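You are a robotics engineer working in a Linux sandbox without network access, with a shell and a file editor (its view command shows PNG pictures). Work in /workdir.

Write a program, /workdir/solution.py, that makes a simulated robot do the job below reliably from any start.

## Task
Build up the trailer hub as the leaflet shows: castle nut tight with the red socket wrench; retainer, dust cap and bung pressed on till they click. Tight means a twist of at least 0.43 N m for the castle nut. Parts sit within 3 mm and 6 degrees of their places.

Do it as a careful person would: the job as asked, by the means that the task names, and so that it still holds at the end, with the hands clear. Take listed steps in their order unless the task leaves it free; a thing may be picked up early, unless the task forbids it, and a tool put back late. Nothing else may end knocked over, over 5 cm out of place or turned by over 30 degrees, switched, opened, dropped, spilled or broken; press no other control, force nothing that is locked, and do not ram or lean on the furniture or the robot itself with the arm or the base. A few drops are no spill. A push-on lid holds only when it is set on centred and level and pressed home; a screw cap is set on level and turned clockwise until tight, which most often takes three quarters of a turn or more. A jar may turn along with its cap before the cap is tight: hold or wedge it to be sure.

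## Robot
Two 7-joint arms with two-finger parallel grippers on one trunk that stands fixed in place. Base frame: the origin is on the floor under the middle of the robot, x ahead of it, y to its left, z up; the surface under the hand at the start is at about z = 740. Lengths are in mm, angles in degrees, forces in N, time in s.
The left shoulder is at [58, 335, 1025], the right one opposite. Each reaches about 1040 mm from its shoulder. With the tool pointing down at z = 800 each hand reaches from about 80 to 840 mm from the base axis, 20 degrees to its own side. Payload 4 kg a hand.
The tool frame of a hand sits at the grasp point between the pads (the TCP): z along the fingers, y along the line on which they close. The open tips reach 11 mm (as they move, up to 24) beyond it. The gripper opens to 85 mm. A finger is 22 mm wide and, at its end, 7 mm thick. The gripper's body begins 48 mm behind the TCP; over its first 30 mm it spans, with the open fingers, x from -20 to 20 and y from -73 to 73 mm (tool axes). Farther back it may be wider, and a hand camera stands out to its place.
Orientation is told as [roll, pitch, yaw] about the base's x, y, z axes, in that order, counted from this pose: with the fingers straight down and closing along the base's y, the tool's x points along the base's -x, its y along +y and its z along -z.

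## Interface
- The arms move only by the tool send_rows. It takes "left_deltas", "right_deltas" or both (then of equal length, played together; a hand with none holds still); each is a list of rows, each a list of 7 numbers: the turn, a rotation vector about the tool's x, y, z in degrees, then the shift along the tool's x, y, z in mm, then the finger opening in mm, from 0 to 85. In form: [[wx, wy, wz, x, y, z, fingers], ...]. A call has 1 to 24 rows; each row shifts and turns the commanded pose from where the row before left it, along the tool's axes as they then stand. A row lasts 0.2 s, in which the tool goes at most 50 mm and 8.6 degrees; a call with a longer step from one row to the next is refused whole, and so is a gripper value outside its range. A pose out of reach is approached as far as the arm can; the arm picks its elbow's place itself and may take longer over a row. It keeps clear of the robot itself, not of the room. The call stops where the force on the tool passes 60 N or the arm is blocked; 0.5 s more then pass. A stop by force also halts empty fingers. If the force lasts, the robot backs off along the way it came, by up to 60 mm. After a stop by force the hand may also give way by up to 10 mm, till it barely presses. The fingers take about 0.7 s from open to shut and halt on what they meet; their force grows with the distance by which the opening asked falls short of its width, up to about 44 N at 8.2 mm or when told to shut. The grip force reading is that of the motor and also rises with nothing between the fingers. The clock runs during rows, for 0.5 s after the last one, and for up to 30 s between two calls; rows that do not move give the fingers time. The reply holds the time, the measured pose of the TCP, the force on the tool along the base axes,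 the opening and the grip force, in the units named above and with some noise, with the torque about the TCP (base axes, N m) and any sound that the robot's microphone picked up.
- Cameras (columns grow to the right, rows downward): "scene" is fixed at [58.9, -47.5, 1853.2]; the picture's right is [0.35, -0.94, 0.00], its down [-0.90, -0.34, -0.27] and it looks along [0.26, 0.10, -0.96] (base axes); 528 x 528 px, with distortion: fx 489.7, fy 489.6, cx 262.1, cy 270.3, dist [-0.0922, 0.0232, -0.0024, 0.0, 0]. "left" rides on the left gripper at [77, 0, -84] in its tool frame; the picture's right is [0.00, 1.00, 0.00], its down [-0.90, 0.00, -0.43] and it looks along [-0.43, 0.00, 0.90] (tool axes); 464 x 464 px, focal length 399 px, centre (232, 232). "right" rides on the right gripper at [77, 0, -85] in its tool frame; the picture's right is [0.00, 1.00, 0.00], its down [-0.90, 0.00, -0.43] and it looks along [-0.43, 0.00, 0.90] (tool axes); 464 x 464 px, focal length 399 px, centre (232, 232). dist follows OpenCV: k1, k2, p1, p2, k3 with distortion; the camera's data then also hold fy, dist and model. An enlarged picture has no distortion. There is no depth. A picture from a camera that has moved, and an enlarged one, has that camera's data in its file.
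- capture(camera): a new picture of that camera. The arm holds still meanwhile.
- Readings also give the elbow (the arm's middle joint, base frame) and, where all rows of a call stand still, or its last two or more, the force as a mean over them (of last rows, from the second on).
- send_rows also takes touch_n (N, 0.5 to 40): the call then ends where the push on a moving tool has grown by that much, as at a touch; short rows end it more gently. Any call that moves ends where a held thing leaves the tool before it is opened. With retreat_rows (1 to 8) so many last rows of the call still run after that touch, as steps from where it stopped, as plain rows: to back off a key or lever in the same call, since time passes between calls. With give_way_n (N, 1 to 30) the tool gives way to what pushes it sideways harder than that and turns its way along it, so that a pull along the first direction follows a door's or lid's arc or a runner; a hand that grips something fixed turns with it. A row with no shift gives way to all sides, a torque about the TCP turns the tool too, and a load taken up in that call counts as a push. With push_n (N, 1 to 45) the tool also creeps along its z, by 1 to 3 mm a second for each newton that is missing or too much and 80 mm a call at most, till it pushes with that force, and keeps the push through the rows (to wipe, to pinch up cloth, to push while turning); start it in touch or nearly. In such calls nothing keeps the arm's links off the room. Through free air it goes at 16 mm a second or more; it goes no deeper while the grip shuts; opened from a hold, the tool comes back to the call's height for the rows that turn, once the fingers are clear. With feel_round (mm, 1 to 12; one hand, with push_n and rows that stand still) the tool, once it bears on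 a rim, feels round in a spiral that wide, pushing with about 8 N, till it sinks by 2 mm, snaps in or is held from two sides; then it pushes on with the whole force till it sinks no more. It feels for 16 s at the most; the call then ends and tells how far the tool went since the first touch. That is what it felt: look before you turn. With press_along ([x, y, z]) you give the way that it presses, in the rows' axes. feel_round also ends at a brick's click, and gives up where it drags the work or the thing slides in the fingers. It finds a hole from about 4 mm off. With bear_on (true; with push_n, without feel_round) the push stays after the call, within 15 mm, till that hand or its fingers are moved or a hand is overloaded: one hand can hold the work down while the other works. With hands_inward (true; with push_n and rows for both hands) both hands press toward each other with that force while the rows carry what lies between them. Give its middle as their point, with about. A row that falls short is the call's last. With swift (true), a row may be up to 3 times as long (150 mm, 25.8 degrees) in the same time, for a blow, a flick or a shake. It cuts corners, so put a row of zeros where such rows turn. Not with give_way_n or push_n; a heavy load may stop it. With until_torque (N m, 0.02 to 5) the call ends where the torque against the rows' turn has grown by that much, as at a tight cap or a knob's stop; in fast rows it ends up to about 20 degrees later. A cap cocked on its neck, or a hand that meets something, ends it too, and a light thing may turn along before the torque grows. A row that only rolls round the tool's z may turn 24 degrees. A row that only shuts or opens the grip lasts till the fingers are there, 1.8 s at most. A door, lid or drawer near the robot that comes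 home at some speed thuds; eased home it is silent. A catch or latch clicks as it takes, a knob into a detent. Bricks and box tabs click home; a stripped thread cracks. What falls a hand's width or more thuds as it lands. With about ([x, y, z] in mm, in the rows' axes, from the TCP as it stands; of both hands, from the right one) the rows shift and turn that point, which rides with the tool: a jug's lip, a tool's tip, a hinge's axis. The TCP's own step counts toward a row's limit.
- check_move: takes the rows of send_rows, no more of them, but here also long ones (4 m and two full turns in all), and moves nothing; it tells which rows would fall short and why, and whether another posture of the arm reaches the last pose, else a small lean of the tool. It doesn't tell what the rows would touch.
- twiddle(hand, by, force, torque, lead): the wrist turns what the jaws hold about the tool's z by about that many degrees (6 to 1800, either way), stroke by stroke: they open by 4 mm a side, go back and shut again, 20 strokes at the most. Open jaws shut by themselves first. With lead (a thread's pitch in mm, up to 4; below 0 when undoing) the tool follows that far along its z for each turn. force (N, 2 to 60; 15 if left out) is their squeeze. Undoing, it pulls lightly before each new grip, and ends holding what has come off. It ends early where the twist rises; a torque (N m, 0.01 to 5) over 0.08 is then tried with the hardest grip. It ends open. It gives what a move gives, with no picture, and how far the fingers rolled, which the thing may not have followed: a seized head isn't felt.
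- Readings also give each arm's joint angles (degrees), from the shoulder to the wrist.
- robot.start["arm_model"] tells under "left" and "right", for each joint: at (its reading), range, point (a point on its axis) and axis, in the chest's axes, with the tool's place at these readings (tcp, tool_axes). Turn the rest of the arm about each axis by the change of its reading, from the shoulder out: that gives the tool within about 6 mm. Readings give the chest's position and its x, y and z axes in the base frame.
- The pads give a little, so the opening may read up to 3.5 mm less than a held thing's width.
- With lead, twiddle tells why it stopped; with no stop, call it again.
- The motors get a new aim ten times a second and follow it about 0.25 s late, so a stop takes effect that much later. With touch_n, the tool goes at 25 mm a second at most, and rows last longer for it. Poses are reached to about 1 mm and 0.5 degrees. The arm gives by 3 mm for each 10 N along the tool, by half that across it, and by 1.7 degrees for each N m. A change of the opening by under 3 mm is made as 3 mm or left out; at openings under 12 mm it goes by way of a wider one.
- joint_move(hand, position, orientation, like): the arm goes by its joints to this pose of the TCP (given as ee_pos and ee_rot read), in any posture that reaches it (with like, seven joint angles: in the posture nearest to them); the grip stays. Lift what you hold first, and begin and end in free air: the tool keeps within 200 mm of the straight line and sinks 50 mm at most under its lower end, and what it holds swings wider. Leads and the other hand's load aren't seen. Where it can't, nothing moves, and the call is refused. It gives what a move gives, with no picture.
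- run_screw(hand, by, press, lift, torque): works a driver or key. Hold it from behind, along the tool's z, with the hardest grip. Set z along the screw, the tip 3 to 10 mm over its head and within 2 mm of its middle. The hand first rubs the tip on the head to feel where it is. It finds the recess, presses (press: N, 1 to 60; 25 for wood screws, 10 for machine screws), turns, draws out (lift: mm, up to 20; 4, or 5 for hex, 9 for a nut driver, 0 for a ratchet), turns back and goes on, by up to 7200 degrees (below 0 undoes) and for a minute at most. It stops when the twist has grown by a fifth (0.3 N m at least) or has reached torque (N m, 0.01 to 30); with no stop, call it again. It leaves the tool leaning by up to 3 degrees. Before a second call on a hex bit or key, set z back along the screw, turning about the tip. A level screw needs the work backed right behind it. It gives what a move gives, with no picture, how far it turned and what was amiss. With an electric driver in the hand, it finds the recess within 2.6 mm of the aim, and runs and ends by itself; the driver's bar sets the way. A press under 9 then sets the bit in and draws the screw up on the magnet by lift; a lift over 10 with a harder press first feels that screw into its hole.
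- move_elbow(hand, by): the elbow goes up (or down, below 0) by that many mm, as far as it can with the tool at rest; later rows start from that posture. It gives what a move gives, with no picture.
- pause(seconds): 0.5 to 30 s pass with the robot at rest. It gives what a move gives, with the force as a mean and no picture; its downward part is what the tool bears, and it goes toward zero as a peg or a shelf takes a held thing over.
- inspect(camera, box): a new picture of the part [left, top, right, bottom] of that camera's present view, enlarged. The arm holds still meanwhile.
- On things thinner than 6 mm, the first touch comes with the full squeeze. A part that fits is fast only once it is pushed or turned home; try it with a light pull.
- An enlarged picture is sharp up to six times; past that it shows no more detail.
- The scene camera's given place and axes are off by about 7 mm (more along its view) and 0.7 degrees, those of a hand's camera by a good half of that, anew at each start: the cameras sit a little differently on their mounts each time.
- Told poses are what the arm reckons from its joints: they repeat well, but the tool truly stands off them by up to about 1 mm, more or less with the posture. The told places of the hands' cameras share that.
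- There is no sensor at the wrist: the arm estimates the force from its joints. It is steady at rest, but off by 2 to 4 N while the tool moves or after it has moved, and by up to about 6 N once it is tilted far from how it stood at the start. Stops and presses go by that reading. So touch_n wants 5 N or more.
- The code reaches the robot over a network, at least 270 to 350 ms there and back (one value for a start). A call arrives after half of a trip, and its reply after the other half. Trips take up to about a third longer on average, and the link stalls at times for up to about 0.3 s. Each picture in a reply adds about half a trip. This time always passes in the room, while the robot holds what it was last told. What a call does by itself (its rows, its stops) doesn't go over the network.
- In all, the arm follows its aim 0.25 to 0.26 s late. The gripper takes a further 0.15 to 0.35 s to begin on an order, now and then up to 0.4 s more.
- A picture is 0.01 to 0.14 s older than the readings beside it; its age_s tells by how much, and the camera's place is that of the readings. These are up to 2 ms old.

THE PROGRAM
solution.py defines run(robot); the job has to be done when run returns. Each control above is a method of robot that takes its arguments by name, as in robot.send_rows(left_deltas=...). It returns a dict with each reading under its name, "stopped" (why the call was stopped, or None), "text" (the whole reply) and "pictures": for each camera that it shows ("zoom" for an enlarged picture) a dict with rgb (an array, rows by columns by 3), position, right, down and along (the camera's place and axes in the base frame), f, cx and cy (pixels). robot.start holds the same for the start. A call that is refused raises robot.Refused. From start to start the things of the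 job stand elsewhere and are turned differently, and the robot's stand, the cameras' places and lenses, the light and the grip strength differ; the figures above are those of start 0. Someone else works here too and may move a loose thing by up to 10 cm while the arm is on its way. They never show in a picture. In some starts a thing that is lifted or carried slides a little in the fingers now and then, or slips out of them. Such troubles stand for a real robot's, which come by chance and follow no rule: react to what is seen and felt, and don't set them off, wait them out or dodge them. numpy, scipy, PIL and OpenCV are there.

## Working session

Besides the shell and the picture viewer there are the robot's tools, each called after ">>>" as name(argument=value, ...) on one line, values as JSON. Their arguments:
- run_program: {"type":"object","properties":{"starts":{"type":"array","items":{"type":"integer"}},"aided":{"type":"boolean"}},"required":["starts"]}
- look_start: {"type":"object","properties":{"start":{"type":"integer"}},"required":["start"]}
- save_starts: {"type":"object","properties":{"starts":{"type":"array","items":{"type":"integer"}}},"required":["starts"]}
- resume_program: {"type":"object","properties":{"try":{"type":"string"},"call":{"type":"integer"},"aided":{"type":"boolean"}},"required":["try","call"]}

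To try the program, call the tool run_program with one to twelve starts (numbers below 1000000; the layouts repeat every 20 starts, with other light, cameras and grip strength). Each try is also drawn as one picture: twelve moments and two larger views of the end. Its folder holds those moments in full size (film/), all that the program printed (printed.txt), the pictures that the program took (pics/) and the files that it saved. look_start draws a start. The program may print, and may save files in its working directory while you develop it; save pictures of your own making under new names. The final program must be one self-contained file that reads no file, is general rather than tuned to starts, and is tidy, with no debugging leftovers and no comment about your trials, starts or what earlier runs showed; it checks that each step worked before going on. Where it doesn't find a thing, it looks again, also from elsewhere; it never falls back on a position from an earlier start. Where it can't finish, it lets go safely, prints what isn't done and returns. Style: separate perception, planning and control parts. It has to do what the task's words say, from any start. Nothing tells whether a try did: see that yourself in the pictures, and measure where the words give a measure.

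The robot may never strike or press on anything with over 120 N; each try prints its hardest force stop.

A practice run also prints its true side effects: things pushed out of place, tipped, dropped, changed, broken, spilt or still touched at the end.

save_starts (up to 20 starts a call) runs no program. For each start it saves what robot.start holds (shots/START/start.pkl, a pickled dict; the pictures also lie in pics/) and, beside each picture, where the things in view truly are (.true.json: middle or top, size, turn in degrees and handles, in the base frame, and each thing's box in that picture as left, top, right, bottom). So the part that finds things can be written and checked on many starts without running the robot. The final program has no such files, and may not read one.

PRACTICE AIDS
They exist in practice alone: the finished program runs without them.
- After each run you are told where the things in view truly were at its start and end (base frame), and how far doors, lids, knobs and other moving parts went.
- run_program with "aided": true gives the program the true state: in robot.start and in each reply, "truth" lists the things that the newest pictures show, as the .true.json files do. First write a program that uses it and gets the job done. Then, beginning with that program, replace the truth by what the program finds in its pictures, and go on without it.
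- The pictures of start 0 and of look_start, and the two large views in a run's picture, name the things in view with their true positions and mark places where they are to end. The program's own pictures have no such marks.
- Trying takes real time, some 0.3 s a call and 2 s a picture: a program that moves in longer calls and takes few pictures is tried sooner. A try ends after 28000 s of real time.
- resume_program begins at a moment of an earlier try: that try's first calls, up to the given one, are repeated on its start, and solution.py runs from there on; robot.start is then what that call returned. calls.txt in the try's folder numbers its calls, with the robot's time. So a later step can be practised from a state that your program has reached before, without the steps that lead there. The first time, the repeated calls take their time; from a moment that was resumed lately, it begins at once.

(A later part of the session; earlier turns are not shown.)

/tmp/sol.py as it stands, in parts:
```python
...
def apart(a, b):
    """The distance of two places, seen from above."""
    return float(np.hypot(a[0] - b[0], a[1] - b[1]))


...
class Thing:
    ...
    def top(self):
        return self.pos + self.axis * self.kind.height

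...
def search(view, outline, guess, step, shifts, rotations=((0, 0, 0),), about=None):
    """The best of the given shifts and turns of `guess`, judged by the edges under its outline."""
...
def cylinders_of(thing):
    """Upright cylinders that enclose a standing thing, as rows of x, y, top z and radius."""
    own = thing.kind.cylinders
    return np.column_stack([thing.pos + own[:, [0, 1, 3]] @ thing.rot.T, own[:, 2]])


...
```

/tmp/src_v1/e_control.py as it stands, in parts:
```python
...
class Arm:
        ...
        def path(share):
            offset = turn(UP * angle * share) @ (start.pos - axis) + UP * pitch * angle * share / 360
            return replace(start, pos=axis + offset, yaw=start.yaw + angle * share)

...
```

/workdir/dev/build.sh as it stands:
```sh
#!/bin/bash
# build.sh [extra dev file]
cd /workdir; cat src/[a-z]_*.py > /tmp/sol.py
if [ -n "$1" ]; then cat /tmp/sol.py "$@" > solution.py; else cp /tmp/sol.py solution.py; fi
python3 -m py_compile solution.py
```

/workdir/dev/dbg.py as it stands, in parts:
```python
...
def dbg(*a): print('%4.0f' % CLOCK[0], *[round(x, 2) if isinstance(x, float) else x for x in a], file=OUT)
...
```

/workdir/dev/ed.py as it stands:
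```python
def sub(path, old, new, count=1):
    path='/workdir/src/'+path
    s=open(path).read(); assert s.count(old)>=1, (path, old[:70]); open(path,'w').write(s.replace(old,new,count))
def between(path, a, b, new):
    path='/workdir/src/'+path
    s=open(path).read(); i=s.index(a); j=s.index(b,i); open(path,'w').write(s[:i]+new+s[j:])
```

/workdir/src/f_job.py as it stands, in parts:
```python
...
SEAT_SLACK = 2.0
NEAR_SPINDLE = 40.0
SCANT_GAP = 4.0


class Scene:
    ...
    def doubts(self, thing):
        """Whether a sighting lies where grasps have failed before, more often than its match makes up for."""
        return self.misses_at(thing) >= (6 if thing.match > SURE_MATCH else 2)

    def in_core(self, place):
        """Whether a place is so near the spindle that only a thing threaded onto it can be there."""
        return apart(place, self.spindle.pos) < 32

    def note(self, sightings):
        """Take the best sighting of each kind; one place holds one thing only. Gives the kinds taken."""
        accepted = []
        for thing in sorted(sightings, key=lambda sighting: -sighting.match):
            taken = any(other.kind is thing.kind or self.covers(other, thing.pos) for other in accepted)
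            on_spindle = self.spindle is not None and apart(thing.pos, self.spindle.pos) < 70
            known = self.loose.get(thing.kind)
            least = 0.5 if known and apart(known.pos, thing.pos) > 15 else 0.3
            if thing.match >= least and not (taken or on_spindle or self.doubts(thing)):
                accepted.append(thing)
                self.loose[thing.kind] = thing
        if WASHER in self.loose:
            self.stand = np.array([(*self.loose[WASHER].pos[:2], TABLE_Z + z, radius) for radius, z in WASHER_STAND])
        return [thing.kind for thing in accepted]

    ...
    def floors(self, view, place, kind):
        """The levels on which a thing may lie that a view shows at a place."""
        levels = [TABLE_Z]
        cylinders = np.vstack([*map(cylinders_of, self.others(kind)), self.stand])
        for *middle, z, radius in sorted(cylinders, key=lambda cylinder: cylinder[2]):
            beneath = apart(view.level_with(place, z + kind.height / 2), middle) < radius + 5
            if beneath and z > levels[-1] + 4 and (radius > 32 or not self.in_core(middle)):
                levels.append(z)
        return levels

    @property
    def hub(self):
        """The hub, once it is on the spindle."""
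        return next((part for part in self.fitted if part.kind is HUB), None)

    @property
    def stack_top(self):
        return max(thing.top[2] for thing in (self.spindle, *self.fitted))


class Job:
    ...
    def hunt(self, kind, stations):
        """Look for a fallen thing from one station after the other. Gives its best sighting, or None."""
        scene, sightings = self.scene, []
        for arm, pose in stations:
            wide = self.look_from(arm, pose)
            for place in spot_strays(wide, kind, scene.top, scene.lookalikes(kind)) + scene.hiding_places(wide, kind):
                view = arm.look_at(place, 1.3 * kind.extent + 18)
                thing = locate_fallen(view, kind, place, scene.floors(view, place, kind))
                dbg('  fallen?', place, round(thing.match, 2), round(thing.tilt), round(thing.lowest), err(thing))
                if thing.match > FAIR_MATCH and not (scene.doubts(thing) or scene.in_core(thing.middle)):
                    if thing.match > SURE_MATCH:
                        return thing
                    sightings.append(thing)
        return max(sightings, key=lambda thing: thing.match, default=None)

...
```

```bash
cd /workdir; cat src/e_control.py; cat dev/res.py; cat dev/dbg.py
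```

```text
# ======================================================================================
# Control
# ======================================================================================

class Trouble(Exception):
    """A step can't be done."""


class Slipped(Trouble):
    """The held thing has left the fingers."""


class WontFit(Trouble):
    """The held thing doesn't go onto the spindle."""


class Arm:
    """One arm with its gripper and camera. `pose` is where it is, `aim` where it was last sent."""

    def __init__(self, robot, side):
        self.robot, self.side = robot, side
        self.reach = Reach(1 if side == "left" else -1)
        self.correction = np.zeros(6)
        self.asked_opening = 85.0
        self.clicked = False
        self.carrying = False
        self.failures = []      # the poses in which it failed to grasp
        self.read(robot.start)
        self.aim = self.pose
        self.mount = View(robot.start["pictures"][side]).seen_from(self.pose)

    # ---- readings and pictures

    def read(self, reply):
        def reading(name):
            return np.asarray(reply[f"{self.side}_{name}"], float)

        self.joints, self.force = reading("joint angles"), reading("contact_force")
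        self.twist, self.opening = float(reading("moment")[2]), float(reading("opening"))
        self.listen(reply)
        pos, turned = reading("ee_pos"), Rotation.from_euler("xyz", reading("ee_rot"), degrees=True)
        rough_yaw = self.reach.pose(pos, 175 - self.joints[6]).yaw
        yaw = rough_yaw + wrap(2 * np.degrees(np.arctan2(*turned.as_quat()[2:])) - rough_yaw)
        self.pose = Pose(pos, yaw, turn_of(Pose(pos, yaw).rot.T @ turned.as_matrix() @ HAND_DOWN))

    def listen(self, reply):
        self.clicked |= any(line.startswith("heard") and ("snap" in line or "click" in line)
                            for line in reply.get("text", "").splitlines())

    def view_in(self, reply, name):
        self.listen(reply)
        return View(reply["pictures"][name], self.correction)

    def look(self):
        return self.view_in(self.robot.capture(camera=self.side), self.side)

    def look_at(self, point, radius):
        """An enlarged picture of what lies within the radius of a point."""
        local = (point - self.pose.pos) @ self.pose.rot
        size = self.mount.rgb.shape[0]
        half = min((radius + 7) * self.mount.pixels_per_mm(local), size / 2)
        middle = np.clip(self.mount.project(local), half, size - half)
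        box = [int(round(value)) for value in (*(middle - half), *(middle + half))]
        return self.view_in(self.robot.inspect(camera=self.side, box=box), "zoom")

    # ---- plain moves

    def take_reply(self, reply):
        """Note a reply. Tells whether the call was stopped."""
        self.read(reply)
        stopped = reply.get("stopped")
        if stopped:
            self.aim = self.pose
            dbg('   stop', self.pose.pos, self.force, stopped[:90]) if 'as much as was asked' not in stopped else None
        if stopped and self.carrying and "left the tool" in stopped:
            raise Slipped("a thing has left the fingers")
        return bool(stopped)

    def send(self, rows, **options):
        rows = [[float(value) for value in (*row, self.asked_opening)] for row in rows]
        return self.take_reply(self.robot.send_rows(**{f"{self.side}_deltas": rows}, **options))

    def follow(self, way, step=45.0, turn_step=8.0, **options):
        """Go through the poses in rows no longer than the steps. Tells whether it was stopped."""
        poses = in_steps([self.aim, *way], step, turn_step)
        rows = [(*turn_of(a.rot.T @ b.rot), *((b.pos - a.pos) @ a.rot)) for a, b in zip(poses, poses[1:])]
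        for first in range(0, len(rows), 24):
            if self.send(rows[first:first + 24], **options):
                return True
            self.aim = poses[min(first + 24, len(rows))]
        return False

    def move(self, target, **options):
        return self.follow([target], **options)

    def feel_to(self, target, touch=8.0, step=4.0):
        """Move gently till the hand touches something. Tells whether it did."""
        return self.move(target, step=step, touch_n=touch)

    def settle(self, target, within=0.35):
        """Trim away what is left between the hand and a target close by, unless the hand bears on something."""
        for _ in range(6):
            self.aim = self.pose
            square = np.linalg.norm(turn_of(self.pose.rot.T @ target.rot)) < 0.6
            error = target.pos - self.pose.pos
            if (square and np.linalg.norm(error * (1, 1, 0.6)) < within) or (error[2] < 0 and self.force[2] > 10):
                break
            gain = 0.65 if np.linalg.norm(error) < 2 else 1.0
            self.move(replace(self.pose if square else target, pos=self.pose.pos + gain * error))
        self.aim = replace(self.pose, pos=target.pos)

    def set_fingers(self, opening):
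        self.asked_opening = opening
        self.send([np.zeros(6)])

    def rise(self, z=TRAVEL_Z, step=30.0):
        """Go straight up to at least this height, leaning only as far as the reach asks for."""
        for _ in range(3):
            if self.pose.pos[2] > z - 4:
                return
            target = self.aim.at(z)
            self.move(self.reach.eased(target) or target, step=step)
            self.aim = self.pose

    def travel(self, target):
        """Go over everything on the table to a pose at least as high as TRAVEL_Z. Tells whether it got there."""
        self.rise(min(target.pos[2], TRAVEL_Z + 30))
        for attempt in range(3):
            if attempt:
                dbg('   posture', self.pose.pos, target.pos, self.joints)
                self.straighten()
            self.aim = self.pose
            self.follow(self.reach.way_between(self.pose, target))
            arrived = np.linalg.norm(self.pose.pos - target.pos) < 10 and abs(self.pose.yaw - target.yaw) < 5
            if arrived and abs(self.joints[2]) < 75:
                break
        return arrived

    def straighten(self):
        """Bring the elbow back over the line from shoulder to hand."""
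        azimuth = self.reach.azimuth(self.pose.pos)
        roll = float(np.clip(self.reach.roll(self.pose), *ROLL_RANGE))
        pose = self.reach.pose(at_height(self.reach.shoulder + 470 * heading(azimuth), 1080), roll)
        try:
            self.take_reply(self.robot.joint_move(
                hand=self.side, position=pose.pos.tolist(), orientation=[0.0, 0.0, float(wrap(pose.yaw))],
                like=[-self.reach.sign * azimuth, 25.0, 0.0, 70.0, 0.0, 85.0, 180 - roll]))
        except self.robot.Refused:
            pass
        self.aim = self.pose

    def park(self):
        if np.linalg.norm(self.pose.pos - self.reach.rest.pos) > 15:
            self.travel(self.reach.rest)

    # ---- moves in contact

    def feel_for_hole(self, width, push=10.0):
        """Feel round on a rim till the held thing sinks in."""
        self.send([np.zeros(6)] * 4, push_n=push, feel_round=width, press_along=(-UP @ self.pose.rot).tolist())
        self.aim = self.pose

    def press(self, force, until_click=False):
        """Push straight down from a touch, giving way sideways, till nothing yields any more at this force.

        Gives the height of the hand under the load, and comes back off it.
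        """
        start, idle = self.aim, self.force
        for _ in range(30):
            before, load = self.pose.pos[2], self.force - idle
            sideways = np.clip(0.35 * load[:2], -2, 2)
            deeper = np.clip((force - load[2]) / 1.4, 0.5, 5)
            stopped = self.move(self.aim.shifted((*sideways, -deeper)))
            dbg('     press', self.pose.pos, self.force, self.opening, self.clicked) if VERBOSE else None
            at_rest = self.force[2] - idle[2] > force - 2 and before - self.pose.pos[2] < 0.3
            if stopped or at_rest or (until_click and self.clicked) or start.pos[2] - self.pose.pos[2] > 35:
                break
        lowest = self.pose.pos[2]
        dbg('   pressed', self.pose.pos, self.force, self.opening, self.clicked)
        self.move(start.shifted(5 * UP), step=10.0)
        self.aim = self.pose
        return lowest

    def turn_about(self, axis, angle, pitch=0.0, **options):
        """Turn the hand about the upright line through a place, following a thread of this pitch."""
        start = self.aim
        way = [replace(start, pos=axis + turn(UP * part) @ (start.pos - axis) + UP * pitch * part / 360,
                       yaw=start.yaw + part) for part in np.linspace(0, angle, WAY_POINTS)]
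        return self.follow(way, **options)

    def clockwise_room(self):
        """How far the wrist can still turn clockwise."""
        return self.aim.yaw - min(self.reach.pose(self.aim.pos, roll).yaw for roll in ROLL_RANGE)

    def steady_twist(self):
        self.send([np.zeros(6)] * 4)
        return self.twist

    def twiddle(self, angle):
        """Turn a nut lightly clockwise in the fingers, stroke by stroke. Tells whether it met resistance."""
        reply = self.robot.twiddle(hand=self.side, by=float(angle), force=15.0, torque=0.08, lead=THREAD_PITCH)
        self.read(reply)
        self.aim, self.asked_opening = self.pose, min(85.0, self.opening)
        dbg('   twiddle', self.pose.pos, self.pose.lean, self.joints[6], {k: v for k, v in reply.items() if not k.startswith(('left', 'right', 'chest', 'text', 'pictures', 'truth'))})
        return bool(reply.get("stopped"))


# res.py RUN [label [experiment.py]]: list checkpoints, or build a resuming solution.py
import sys, glob, pickle, base64, subprocess
d = glob.glob('/workdir/runs/%s*' % sys.argv[1])[0]; ck = pickle.load(open(d + '/ck.pkl', 'rb'))
if len(sys.argv) < 3:
    print([(k, pickle.loads(v)['call'], round(pickle.loads(v)['t'])) for k, v in ck.items()]); sys.exit()
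v = ck[sys.argv[2]]
open('/tmp/blob.py', 'w').write('BLOB = %r\ndef main(robot): exp(restore(robot, BLOB))\n' % base64.b64encode(v))
subprocess.run(['/workdir/dev/build.sh', 'dev/dbg.py', '/tmp/blob.py', sys.argv[3] if len(sys.argv) > 3 else 'dev/x1.py'])
print(d, 'call', pickle.loads(v)['call'], 't', pickle.loads(v)['t'])


# ---------------- development only
import pickle, traceback, io, base64, zlib
np.set_printoptions(precision=1, suppress=True, linewidth=220, legacy='1.25')
VERBOSE = False
TRUTH = {}; CLOCK = [0, 0]; LOG = []; CK = {}
OUT = io.StringIO()
def dbg(*a): print('%4.0f' % CLOCK[0], *[round(x, 2) if isinstance(x, float) else x for x in a], file=OUT)
def tru(kind):
    t = TRUTH.get(kind.name)
    return t and (t['centre'], t['yaw'], t['tilt'])
def err(thing):
    t = TRUTH.get(thing.kind.name)
    if not t: return ''
    e = thing.pos + thing.axis * thing.kind.height / 2 - t['centre']
    return 'e(%.1f %.1f %.1f%s t%d)' % (*e, ' y%.0f' % wrap(thing.yaw - t['yaw'] + 45 * (thing.kind is HUB), thing.kind.period) if thing.kind.period else '', t['tilt'])
class Spy:
    def __init__(s, r): s.r = r; s.start = r.start; s.Refused = r.Refused
    def __getattr__(s, n):
        def f(**k):
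            CLOCK[1] += 1
            r = getattr(s.r, n)(**k)
            CLOCK[0] = r.get('time', CLOCK[0])
            if r.get('pictures'):
                for t in r.get('truth', []): TRUTH[t['name']] = t
            h = [l for l in r.get('text', '').splitlines() if l.startswith('heard')]
            if h: dbg('   ', h)
            return r
        return f
def _rec(name):
    f = globals()[name]
    def g(view, *a):
        LOG.append((name, {k: v for k, v in view.__dict__.items() if k in ('rgb', 'focal', 'centre', 'pos', 'rot')},
                    [(x.kind.name, x.pos, x.rot) if isinstance(x, Thing) else x.name if isinstance(x, Kind) else x for x in a], dict(TRUTH), CLOCK[0]))
        return f(view, *a)
    globals()[name] = g
_rec('locate_held'); _rec('locate_on_spindle'); _rec('locate_fallen')
KINDS = {k.name: k for k in LOOSE + (SPINDLE,)}
def _enc(x):
    if isinstance(x, Kind): return ('#k', x.name)
    if isinstance(x, Thing): return ('#t', x.kind.name, x.pos, x.rot, x.match)
    if isinstance(x, dict): return {_enc(k): _enc(v) for k, v in x.items()}
    if isinstance(x, list): return [_enc(v) for v in x]
    if isinstance(x, np.ndarray) and x.dtype == bool: return ('#b', x.shape, zlib.compress(np.packbits(x).tobytes()))
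    return x
def _dec(x):
    if isinstance(x, tuple) and len(x) and isinstance(x[0], str) and x[0] == '#k': return KINDS[x[1]]
    if isinstance(x, tuple) and len(x) and isinstance(x[0], str) and x[0] == '#t': return Thing(KINDS[x[1]], *x[2:])
    if isinstance(x, tuple) and len(x) and isinstance(x[0], str) and x[0] == '#b': return np.unpackbits(np.frombuffer(zlib.decompress(x[2]), np.uint8))[:x[1][0] * x[1][1]].reshape(x[1]).astype(bool)
    if isinstance(x, dict): return {_dec(k): _dec(v) for k, v in x.items()}
    if isinstance(x, list): return [_dec(v) for v in x]
    return x
def checkpoint(job, label):
    while label in CK: label += '+'
    CK[label] = pickle.dumps(dict(call=CLOCK[1], t=CLOCK[0], scene=_enc(job.scene.__dict__), side=job.arm.side,
        job=_enc({k: v for k, v in job.__dict__.items() if k not in ('arms', 'arm', 'scene', 'robot')}),
        arms=[dict(correction=a.correction, asked_opening=a.asked_opening, carrying=a.carrying) for a in job.arms]))
def _ck(name):
    f = getattr(Job, name)
    def g(job, *a, **k):
        kind = a[0] if a and isinstance(a[0], Kind) else job.hold.kind if job.hold else None
        checkpoint(job, name + ('_' + kind.name.replace(' ', '_') if kind else ''))
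        return f(job, *a, **k)
    setattr(Job, name, g)
for _n in ('fit', 'tighten_nut', 'lower_onto_spindle', 'seat', 'run_nut_down', 'put_back', 'pull_wrench'): _ck(_n)
def restore(robot, blob):
    st = pickle.loads(base64.b64decode(blob)); CLOCK[1] = st['call']
    s = dict(robot.pause(seconds=0.5)); s['pictures'] = {}
    for side in ('left', 'right'): s['pictures'][side] = robot.capture(camera=side)['pictures'][side]
    robot.start = s
    job = Job(robot); job.arm = job.arms[st['side'] == 'right']
    job.scene.__dict__.update(_dec(st['scene'])); job.__dict__.update(_dec(st['job']))
    for a, d in zip(job.arms, st['arms']): a.__dict__.update(d)
    return job
main = run
def run(robot):
    try: main(Spy(robot))
    except Exception: print(traceback.format_exc()[-400:]); dbg(traceback.format_exc())
    open('dbg.txt', 'w').write(OUT.getvalue())
    pickle.dump(LOG, open('log.pkl', 'wb')); pickle.dump(CK, open('ck.pkl', 'wb'))
```

```bash
cd /workdir; for s in 2006 2009 2013; do echo == $s; python3 dev/res.py 051_start$s | tr ',' ' ' | cut -c1-1500 | tail -c 500; tail -40 runs/051_start$s/dbg.txt | cut -c1-200 | head -34; done; cat dev/x1.py dev/x4.py dev/x9.py
```

```text
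== 2006
  270  618)  ('lower_onto_spindle_hub_casting'  288  657)  ('seat_hub_casting'  302  681)  ('dropped_dust_cap'  330  738)  ('put_back_dust_cap'  346  769)  ('dropped_red_socket_wrench'  372  820)  ('put_back_red_socket_wrench'  454  1032)  ('dropped_rubber_bung'  478  1080)  ('put_back_rubber_bung'  490  1106)  ('dropped_castle_nut'  513  1157)  ('dropped_small_bearing'  670  1636)  ('put_back_small_bearing'  692  1673)  ('dropped_nut_retainer'  714  1721)  ('put_back_nut_retainer'  728  1748)]
1537   fallen? [585.4  13.1 750. ] 0.32 149 824 e(21.0 -7.4 -30.9 y-12 t0)
1537     fits [(0.06, 0.37, 36, 824), (0.0, 0.3, 18, 824), (-0.01, 0.29, 90, 740), (-0.03, 0.27, 105, 740), (-0.03, 0.26, 104, 824)]
1537   fallen? [613.7  -0.3 750. ] 0.37 36 824 e(22.0 -7.4 -30.3 y1 t0)
1557     fits [(0.09, 0.39, 180, 824), (0.05, 0.36, 161, 825), (0.05, 0.36, 29, 824), (0.04, 0.35, 164, 750), (0.03, 0.33, 0, 824)]
1557   fallen? [535.3 103.1 750. ] 0.39 180 824 e(0.6 46.4 -36.0 y-17 t0)
1557     fits [(0.11, 0.44, 30, 824), (0.06, 0.37, 150, 824), (0.05, 0.36, 149, 824), (0.01, 0.31, 156, 824), (-0.01, 0.29, 180, 824)]
1557   fallen? [526.6  72.9 750. ] 0.44 30 824 e(-0.5 19.9 -30.9 y9 t0)
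1609 FAIL time ([529.0, 27.0, 867.0], 83.0, 0)
1609 == small bearing
1609   grasp left [414.2 160.6 740. ] roll 210 lean 0.0 aside 0 gap 30
1616   grasp left [414.8 160.6 740. ] roll 210 lean 0.0 aside 0 gap 30
1626   close 1.0 e(1.0 -0.1 0.5 t0) moved [0.2 0.3 0. ]
1630   gripped [-0.1 -0.5  0.2] 38.3 [ 0.1 -0.8 -0.7]
1632   carry [795, 795, 795, 795, 795, 801, 856, 875, 901, 915, 935, 935, 935, 935]
1634 DROP small bearing r 157 h 24
1640     fits [(0.81, 1.11, 0, 740), (0.64, 1.09, 1, 740), (0.6, 1.05, 0, 740), (0.14, 0.47, 44, 740), (0.03, 0.33, 72, 740)]
1640   fallen? [409.6 161.4 750. ] 1.11 0 740 e(0.7 -0.6 0.5 t0)
1640   grasp left [411.7 158.4 740. ] roll 220 lean 0.0 aside 0 gap 30
1653   close 1.0 e(1.2 -0.3 0.5 t0) moved [0.5 0.3 0. ]
1671   gripped [-0.2  0.5 -0.4] 38.9 [-2.3 -1.4 -0.1]
1673   carry [795, 795, 795, 795, 795, 795, 795, 795, 795, 795, 795, 795, 795, 795]
1674    held [-0.1 -0.3 -0.1] 0.87 moved [ 0.1 -0.3 -0.3] 0.88 ang 0.3
1674   hold 0.87 [-0.1 -0.3 -0.1] e(0.4 -0.5 -0.2 t1)
1679   set down 0.0 [-0.8 -0.5  1. ]
1686 == nut retainer
1686   grasp right [ 387.2 -249.5  740. ] roll 180 lean 0.0 aside 0 gap 45
1694   grasp right [ 387.5 -248.5  740. ] roll 180 lean 0.0 aside 0 gap 46
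1705   close 0.99 e(-0.8 0.6 0.0 t0) moved [0.7 0.1 0. ]
1713   gripped [-0.   0.4 -0.2] 33.5 [-2.8 -0.4  0. ]
1715   carry [785, 785, 785, 785, 785, 785, 785, 785, 785, 792, 870, 900, 930, 930]
1720 DROP nut retainer r 177 h 20
1725     fits [(0.72, 1.02, 0, 740), (0.53, 0.96, 1, 740), (0.51, 0.93, 2, 740), (0.24, 0.54, 180, 740), (0.08, 0.4, 49, 740)]
1725   fallen? [ 503.6 -130.3  750. ] 1.02 0 740 e(-1.7 0.6 0.0 t0)
1725   grasp right [ 503.3 -130.4  740. ] roll 210 lean 0.0 aside 0 gap 30
== 2009
ng'  113  222)  ('seat_large_bearing'  126  243)  ('fit_hub_casting'  146  270)  ('lower_onto_spindle_hub_casting'  158  293)  ('seat_hub_casting'  167  314)  ('dropped_castle_nut'  199  373)  ('dropped_small_bearing'  371  852)  ('put_back_small_bearing'  387  879)  ('dropped_rubber_bung'  415  931)  ('dropped_spindle_washer'  598  1281)  ('put_back_spindle_washer'  630  1342)  ('dropped_red_socket_wrench'  654  1389)  ('put_back_red_socket_wrench'  665  1418)  ('dropped_dust_cap'  687  1462)]
1298     fits [(0.42, 0.72, 0, 824), (0.35, 0.74, 0, 824), (0.32, 0.7, 1, 824), (0.12, 0.45, 48, 824), (0.07, 0.39, 50, 824)]
1298   fallen? [ 526. -168.  750.] 0.72 0 824 e(0.7 0.4 1.0 t180)
1298     fits [(0.09, 0.41, 63, 740), (0.07, 0.39, 64, 740), (0.05, 0.36, 63, 747), (0.02, 0.32, 62, 748), (-0.0, 0.3, 90, 748)]
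1298   fallen? [ 398.  -216.4  750. ] 0.41 63 740 e(-112.4 -58.6 -69.5 t180)
1315     fits [(0.63, 0.93, 0, 824), (0.48, 0.9, 0, 824), (0.47, 0.88, 1, 825), (0.19, 0.53, 25, 824), (0.06, 0.38, 4, 829)]
1315   fallen? [ 505.6 -131.6  750. ] 0.93 0 824 e(0.5 -0.1 1.0 t180)
1315   grasp right [ 524.5 -145.1  824. ] roll 270 lean 0.0 aside 3 gap 1
1326   close 0.98 e(0.9 -0.3 1.0 t180) moved [ 0.4 -0.2  0. ]
1340   gripped [-0.2  0.1  0.6] 32.8 [-1.3 -1.1  3.2]
1342   carry [905, 905, 905, 905, 895, 895, 870, 856, 826, 815, 805, 805, 805, 805]
1346    held [ 0.9 -0.3  0.4] 0.92 moved [ 0.7 -0.3  0.6] 0.94 ang 0.3
1346   hold 0.92 [ 0.9 -0.3  0.4] e(0.2 0.1 0.6 t180)
1352   set down 18.5 [-2.1 -0.6  2.5]
1358 == red socket wrench
1358   grasp right [ 583.3 -460.6  740. ] roll 243 lean 0.0 aside 0 gap 171
1361   grasp right [ 581.2 -460.9  740. ] roll 243 lean 0.0 aside 0 gap 170
1369   close 0.99 e(-0.1 1.2 0.0 y0 t0) moved [-0.3  0.1  0. ]
1382   gripped [-0.3 -0.7  0.5] 34.9 [0.2 0.5 0.4]
1384   carry [805, 805, 805, 805, 805, 805, 805, 811, 890, 890, 915, 925, 945, 945]
1388 DROP red socket wrench r 272 h 24
1393     fits [(0.61, 0.91, 0, 740), (0.6, 0.9, 0, 740), (0.34, 0.72, 1, 742), (-0.02, 0.27, 44, 740), (-0.05, 0.24, 133, 740)]
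1393   fallen? [ 595.3 -323.4  750. ] 0.91 0 740 e(-2.8 122.6 0.0 y76 t0)
1393   grasp right [ 578.2 -339.4  740. ] roll 180 lean 0.0 aside 0 gap 86
1408   close 0.99 e(-2.5 122.7 0.0 y76 t0) moved [0.3 0.1 0. ]
1416   gripped [-0.3 -0.2  0.9] 34.9 [-1.  -0.1  1.1]
1418   carry [805, 805, 805, 805, 805, 805, 805, 805, 805, 805, 805, 805, 805, 805]
1421    held [-0.7 -0.6 -0.6] 0.83 moved [-0.7 -0.6 -0.6] 0.83 ang 0.1
1421   hold 0.83 [-0.7 -0.6 -0.6] e(-0.6 2.2 20.2 y1 t0)
1426   set down 0.5 [-0.1 -0.8 -0.4]
1432 == dust cap
1432   grasp right [ 646.5 -174.5  740. ] roll 220 lean 0.0 aside 0 gap 27
1435   grasp right [ 646.3 -177.   740. ] roll 220 lean 0.0 aside 0 gap 28
1445   close 1.0 e(0.5 -0.0 0.0 t0) moved [ 0.2 -0.1  0. ]
1456   gripped [-0.1  0.2  0.1] 44.0 [-1.1 -0.9  1.6]
== 2013
g'  291  642)  ('dropped_nut_retainer'  320  702)  ('put_back_nut_retainer'  334  730)  ('dropped_dust_cap'  356  776)  ('put_back_dust_cap'  375  810)  ('dropped_small_bearing'  395  856)  ('put_back_small_bearing'  495  1067)  ('dropped_red_socket_wrench'  520  1122)  ('put_back_red_socket_wrench'  554  1212)  ('dropped_castle_nut'  579  1264)  ('put_back_castle_nut'  594  1298)  ('dropped_rubber_bung'  613  1343)  ('dropped_spindle_washer'  790  1778)  ('put_back_spindle_washer'  825  1859)]
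1598   fallen? [544.7 -70.2 750. ] 0.45 161 750 e(-0.7 -33.0 -107.6 t25)
1615     fits [(0.18, 0.52, 32, 824), (0.14, 0.48, 24, 824), (0.14, 0.47, 15, 824), (0.07, 0.37, 90, 824), (0.07, 0.37, 90, 824)]
1615   fallen? [498.   12.3 750. ] 0.52 32 824 e(-10.8 10.9 -34.1 t25)
1624     fits [(0.1, 0.42, 34, 824), (0.08, 0.4, 48, 750), (0.06, 0.38, 51, 740), (0.05, 0.37, 13, 824), (0.05, 0.35, 44, 750)]
1624   fallen? [539.4  29.1 750. ] 0.42 34 824 e(2.1 11.9 -34.0 t25)
1632     fits [(0.14, 0.44, 0, 824), (0.13, 0.46, 21, 824), (0.11, 0.44, 23, 824), (0.1, 0.42, 32, 824), (0.05, 0.35, 44, 824)]
1632   fallen? [482.7 -75.3 750. ] 0.44 0 824 e(-13.2 -7.5 -37.0 t25)
1632     fits [(0.13, 0.43, 0, 824), (0.12, 0.42, 44, 824), (0.1, 0.4, 44, 824), (0.09, 0.41, 30, 824), (0.08, 0.4, 27, 824)]
1632   fallen? [502. -58. 750.] 0.43 0 824 e(-13.2 -7.5 -37.0 t25)
1648     fits [(0.18, 0.48, 44, 740), (0.1, 0.4, 44, 750), (0.09, 0.41, 57, 750), (0.05, 0.35, 90, 750), (0.04, 0.34, 44, 758)]
1648   fallen? [578.8 -59.5 750. ] 0.48 44 740 e(45.0 -14.4 -117.6 t25)
1648     fits [(0.07, 0.37, 44, 824), (0.03, 0.33, 21, 824), (-0.0, 0.3, 90, 750), (-0.0, 0.3, 28, 824), (-0.01, 0.29, 0, 824)]
1648   fallen? [602. -72. 750.] 0.37 44 824 e(9.6 -16.4 -33.6 t25)
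1668     fits [(0.08, 0.4, 31, 824), (0.08, 0.4, 29, 824), (0.08, 0.39, 11, 824), (0.05, 0.36, 12, 824), (0.03, 0.33, 90, 750)]
1668   fallen? [522.6  26.5 750. ] 0.4 29 824 e(-0.3 13.7 -34.3 t25)
1702    posture [452.3 213.2 959.4] [452.6 212.5 960. ] [ 66.   35.2  77.9 102.4 -36.1  72.6 -88.5]
1749 FAIL time ([536.0, -21.0, 868.0], 65.0, 25)
1749 == spindle washer
1749   grasp right [ 419.1 -138.6  758. ] roll 190 lean 0.0 aside 0 gap 36
1752   grasp right [ 419.5 -139.1  758. ] roll 190 lean 0.0 aside 0 gap 36
1762   close 1.0 e(-0.3 0.9 0.0 t0) moved [ 0.1 -0.1  0. ]
1772   gripped [0.5 0.3 0.1] 32.0 [0.1 0.2 1.2]
1774   carry [805, 805, 805, 805, 809, 863, 895, 895, 905, 905, 925, 925, 925, 925]
1776 DROP spindle washer r 124 h 56
1780     fits [(0.52, 0.95, 18, 741), (0.5, 0.92, 19, 740), (0.47, 0.89, 19, 741), (0.4, 0.8, 22, 740), (0.34, 0.64, 0, 740)]
1780   fallen? [458.  -97.9 750. ] 0.95 18 741 e(-0.6 1.8 2.3 t16)
1780   grasp left [457.1 -98.8 746.4] roll 104 lean 0.0 aside 3 gap 3
1800   close 0.94 e(-0.9 -0.4 2.3 t16) moved [-0.4 -2.1  0. ]
1813   gripped [-0.   0.3  0.4] 32.0 [-0.5 -1.1  1.2]
1815   carry [803, 803, 785, 785, 785, 785, 785, 785, 785, 785, 785, 785, 785, 785]
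1826   set down 1.1 [-0.2 -1.3  0.7]
1838     fits [(0.66, 0.96, 0, 740), (0.52, 0.96, 0, 740), (0.52, 0.95, 0, 740), (0.06, 0.37, 31, 740), (0.03, 0.33, 90, 740)]
1838   fallen? [440.4 239.9 750. ] 0.96 0 740 e(0.7 0.7 0.0 t0)
1838   grasp left [438.7 240.7 740. ] roll 180 lean 0.0 aside 0 gap 52
def exp(job):
    global VERBOSE
    VERBOSE = True
    job.seat(SEAL)
    job.scene.fitted.append(Thing(SEAL, at_height(job.axis, TABLE_Z + SEAL.seat)))
    job.fit(LARGE_BEARING)
# whole job, with drops at random rows of the carries
RNG = None; CHANCE = 0.5; DROPS = {}; PLAN = [None]
_carry = Job.carry_to; _follow = Arm.follow
def carry_to(job, pose):
    k = job.hold.kind
    PLAN[0] = job if RNG.random() < CHANCE * 0.5 ** DROPS.get(k, 0) and apart(pose.pos, job.arm.pose.pos) > 30 else None
    try: _carry(job, pose)
    finally: PLAN[0] = None
def follow(arm, way, step=45.0, turn_step=8.0, **options):
    job = PLAN[0]
    if job is None: return _follow(arm, way, step, turn_step, **options)
    PLAN[0] = None; kind = job.hold.kind; DROPS[kind] = DROPS.get(kind, 0) + 1
    poses = in_steps([arm.aim, *way], step, turn_step)
    rows = [(*turn_of(a.rot.T @ b.rot), *((b.pos - a.pos) @ a.rot)) for a, b in zip(poses, poses[1:])]
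    n = int(np.clip(len(rows) * RNG.random() ** 0.7, 0, len(rows) - 1)); lead = max(n - 2, 0)
    rows = [[*map(float, r), float(arm.asked_opening if i < lead else min(85, kind.width + 8))] for i, r in enumerate(rows[:n + 3])]
    for i in range(0, len(rows), 24):
        r = arm.robot.send_rows(**{arm.side + '_deltas': rows[i:i + 24]}); arm.read(r)
        if r.get('stopped'): break
    arm.aim = arm.pose
    t = job.hold.carried_by(poses[n]); dbg('DROP', kind.name, 'r', round(apart(t.pos, job.axis)), 'h', round(t.lowest - 740))
    raise Slipped()
Job.carry_to = carry_to; Arm.follow = follow
_main = main
def main(robot):
    global RNG
    seed = int(abs(robot.start['left_ee_pos'][0]) * 10) + int(robot.start['pictures']['left']['rgb'].sum())
    RNG = np.random.default_rng(seed)
    if FLIP and seed % 2:
        pb = Job.put_back
        def put_back(job):
            h = job.homes[WRENCH]
            if not hasattr(job, 'flipped'): job.flipped = 1; job.homes[WRENCH] = h.moved(rotation=180 * UP); print('FLIPPED')
            pb(job)
        Job.put_back = put_back
    _main(robot)
FLIP = False
# many drops on the way to the spindle (needs x4)
LIMIT = [1e9]
_hunt = Job.hunt
def hunt(job, *a):
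    if CLOCK[0] > LIMIT[0]: raise Trouble('time')
    return _hunt(job, *a)
Job.hunt = hunt
def main(robot):
    global RNG, CHANCE
    seed = int(abs(robot.start['left_ee_pos'][0]) * 10) + int(robot.start['pictures']['left']['rgb'].sum())
    RNG = np.random.default_rng(seed); CHANCE = 0
    job = Job(robot); job.prepare()
    rest = [SMALL_BEARING, WASHER, NUT, RETAINER, CAP, BUNG, WRENCH]; RNG.shuffle(rest)
    out = []
    for kind in [SEAL, LARGE_BEARING, HUB] + rest + rest:
        if CLOCK[0] > 1750: break
        if kind in job.scene.fallen: continue
        LIMIT[0] = CLOCK[0] + 420; t0 = CLOCK[0]; dbg('==', kind.name)
        try:
            if kind not in PARTS[:3] or RNG.random() < 0.4:
                try:
                    job.take(kind); DROPS.clear(); CHANCE = 1
                    roll = job.arm.reach.wound_up if kind in (NUT, WRENCH) else 180
                    job.carry_to(carrying_pose(job.hold, at_height(job.axis, job.scene.stack_top + CARRY_GAP), job.arm.reach.pose(job.axis, roll).yaw))
                except Slipped:
                    job.scene.fallen[kind] = job.let_go()
                CHANCE = 0; checkpoint(job, 'dropped_' + kind.name.replace(' ', '_')); t0 = CLOCK[0]
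            if kind in PARTS[:3]: job.fit(kind)
            else:
                for _ in range(3):
                    try:
                        job.take(kind)
                        if apart(job.hold.carried_by(job.arm.pose).pos, job.axis) < 40: job.arm.rise(step=10.0)
                        if kind is WASHER: job.homes[kind] = replace(job.homes[kind], pos=at_height(job.homes[kind].pos, 758))
                        job.put_back(); break
                    except Slipped: job.scene.fallen[kind] = job.let_go()
            out.append('%s %d' % (kind.name[:8], CLOCK[0] - t0))
        except Trouble as e:
            CHANCE = 0; out.append('FAIL %s: %s' % (kind.name, e)); dbg('FAIL', e, tru(kind))
            if kind in PARTS[:3] or job.hold is not None: break
            job.scene.fallen.setdefault(kind, job.axis)
    print('; '.join(out))
    job.stand_down(robot.Refused)
```

```bash
cd /workdir; cp -r src /tmp/src_v9; cat > /tmp/e1.py <<'EOF'
import sys; sys.path.insert(0, 'dev')
from ed import *
f = 'src/f_job.py'
between(f, "    def in_core(self, place):", "    def note(self, sightings):", '''    def rules_out(self, thing):
        """Whether a sighting of a fallen thing lies where something else is known to be."""
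        core = CORE_RADIUS if thing.lowest < self.deck - 4 else 8 * thing.upright
        return apart(thing.middle, self.spindle.pos) < core or any(
            apart(other.middle, thing.middle) < 12 and thing.lowest < other.top[2] - 2
            for other in self.loose.values() if other.kind is not thing.kind)

''')
sub(f, "NEAR_SPINDLE = 40.0\n", "NEAR_SPINDLE = 40.0\nCORE_RADIUS = 32.0\n")
sub(f, "            if beneath and z > levels[-1] + 4 and (radius > 32 or not self.in_core(middle)):\n",
       "            in_core = max(radius, apart(middle, self.spindle.pos)) < CORE_RADIUS\n"
       "            if beneath and z > levels[-1] + 4 and (z == self.deck or not in_core):\n")
sub(f, "    @property\n    def stack_top(self):", '''    @property
    def deck(self):
        """The highest broad level of the fitted hub and what is on it."""
        if self.hub is None:
            return np.inf
        return max(z for part in self.fitted for *_, z, radius in cylinders_of(part) if radius > 15)

    @property
    def stack_top(self):''')
sub(f, "not (scene.doubts(thing) or scene.in_core(thing.middle))", "not (scene.doubts(thing) or scene.rules_out(thing))")
EOF
cat dev/ed.py; python3 /tmp/e1.py; grep -n "in_core\|rules_out" src/*.py; cat dev/logs.py
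```

```text
def sub(path, old, new, count=1):
    path='/workdir/src/'+path
    s=open(path).read(); assert s.count(old)>=1, (path, old[:70]); open(path,'w').write(s.replace(old,new,count))
def between(path, a, b, new):
    path='/workdir/src/'+path
    s=open(path).read(); i=s.index(a); j=s.index(b,i); open(path,'w').write(s[:i]+new+s[j:])
src/f_job.py:40:    def in_core(self, place):
src/f_job.py:100:            if beneath and z > levels[-1] + 4 and (radius > 32 or not self.in_core(middle)):
src/f_job.py:306:                if thing.match > FAIR_MATCH and not (scene.doubts(thing) or scene.in_core(thing.middle)):
import sys, glob, pickle, numpy as np, cv2
sys.path.insert(0, '/tmp'); import importlib, sol
from sol import *
sol.dbg = lambda *a: None
np.set_printoptions(precision=1, suppress=True, linewidth=220, legacy='1.25')
KINDS = {k.name: k for k in LOOSE + (SPINDLE,)}
def entries(pattern, name):
    for d in sorted(glob.glob('/workdir/runs/%s' % pattern)):
        try: log = pickle.load(open(d + '/log.pkl', 'rb'))
        except Exception: continue
        for e in log:
            if e[0] != name: continue
            v = View.__new__(View); v.__dict__.update(e[1])
            a = [Thing(KINDS[x[0]], x[1], x[2]) if isinstance(x, tuple) and isinstance(x[0], str) else KINDS[x] if isinstance(x, str) else x for x in e[2]]
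            yield d.split('/')[-1], v, a, e[3], e[4]
def draw(v, outline, things, size=400):
    k = size / v.rgb.shape[0]; im = cv2.resize(v.rgb, None, fx=k, fy=k, interpolation=cv2.INTER_AREA if k < 1 else cv2.INTER_CUBIC).copy()
    for t, c in zip(things, ((0, 255, 0), (255, 0, 255), (255, 255, 0))):
        for p in (v.project(trace(v, outline, t)[0]) + 0.5) * k: cv2.circle(im, (int(p[0]), int(p[1])), 1, c, -1)
    return im
def sheet(ims, cols, out, labels=None):
    if labels:
        for im, l in zip(ims, labels): cv2.putText(im, l, (3, 14), 0, 0.45, (255, 255, 0), 1)
    ims = ims + [ims[0] * 0] * (-len(ims) % cols)
    cv2.imwrite(out, np.vstack([np.hstack(ims[i:i + cols]) for i in range(0, len(ims), cols)])[..., ::-1])Traceback (most recent call last):
  File "/tmp/e1.py", line 4, in <module>
    between(f, "    def in_core(self, place):", "    def note(self, sightings):", '''    def rules_out(self, thing):
    ~~~~~~~^^^^^^^^^^^^^^^^^^^^^^^^^^^^^^^^^^^^^^^^^^^^^^^^^^^^^^^^^^^^^^^^^^^^^^^^^^^^^^^^^^^^^^^^^^^^^^^^^^^^^^^^^
            """Whether a sighting of a fallen thing lies where something else is known to be."""
            ^^^^^^^^^^^^^^^^^^^^^^^^^^^^^^^^^^^^^^^^^^^^^^^^^^^^^^^^^^^^^^^^^^^^^^^^^^^^^^^^^^^^
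    ...<4 lines>...
    
    
    ''')
    ^^^^
  File "/workdir/dev/ed.py", line 6, in between
    s=open(path).read(); i=s.index(a); j=s.index(b,i); open(path,'w').write(s[:i]+new+s[j:])
      ~~~~^^^^^^
FileNotFoundError: [Errno 2] No such file or directory: '/workdir/src/src/f_job.py'
```

```bash
cd /workdir; sed -i "s#f = 'src/f_job.py'#f = 'f_job.py'#" /tmp/e1.py; python3 /tmp/e1.py; grep -n "in_core\|rules_out" src/*.py; python3 - <<'EOF'
import glob,re,collections
L=collections.defaultdict(list)
for f in sorted(glob.glob('/workdir/runs/*/dbg.txt')):
    if int(f.split('/')[-2][:3])<30: continue
    cur=None
    for l in open(f):
        m=re.search(r'== (?:fit the )?(.*)',l)
        if m: cur=m.group(1)
        m=re.match(r'\s*\d+\s+left (-?[\d.]+)',l)
        if m: L[cur].append(float(m.group(1)))
import numpy as np
for k,v in L.items(): v=sorted(v); print(k,len(v),v[:4],np.median(v),v[-4:])
EOF
```

```text
src/f_job.py:41:    def rules_out(self, thing):
src/f_job.py:104:            in_core = max(radius, apart(middle, self.spindle.pos)) < CORE_RADIUS
src/f_job.py:105:            if beneath and z > levels[-1] + 4 and (z == self.deck or not in_core):
src/f_job.py:318:                if thing.match > FAIR_MATCH and not (scene.doubts(thing) or scene.rules_out(thing)):
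None 75 [-1.5, -1.5, -1.5, -1.5] -0.4 [0.7, 0.7, 2.9, 17.8]
grease seal 68 [-2.6, -2.3, -2.2, -2.2] -1.2 [3.0, 3.4, 3.7, 4.6]
large bearing 57 [-1.5, -1.4, -1.3, -1.2] -0.4 [0.3, 0.6, 0.9, 5.0]
hub casting 54 [-1.1, -0.9, -0.8, -0.7] 0.2 [0.8, 0.8, 0.9, 1.0]
small bearing 41 [-0.8, -0.8, -0.5, -0.3] 0.7 [1.1, 1.3, 1.3, 1.4]
spindle washer 37 [-1.0, -0.8, -0.7, -0.6] 0.4 [1.0, 1.0, 1.1, 1.4]
nut retainer 31 [-1.8, -1.7, -1.7, -1.3] -0.5 [-0.2, -0.2, -0.1, 0.7]
dust cap 31 [-1.3, -1.0, -1.0, -0.9] 0.1 [0.5, 0.7, 0.9, 1.0]
rubber bung 31 [-1.2, -0.8, -0.3, -0.2] 0.2 [0.6, 0.7, 1.3, 1.4]
```

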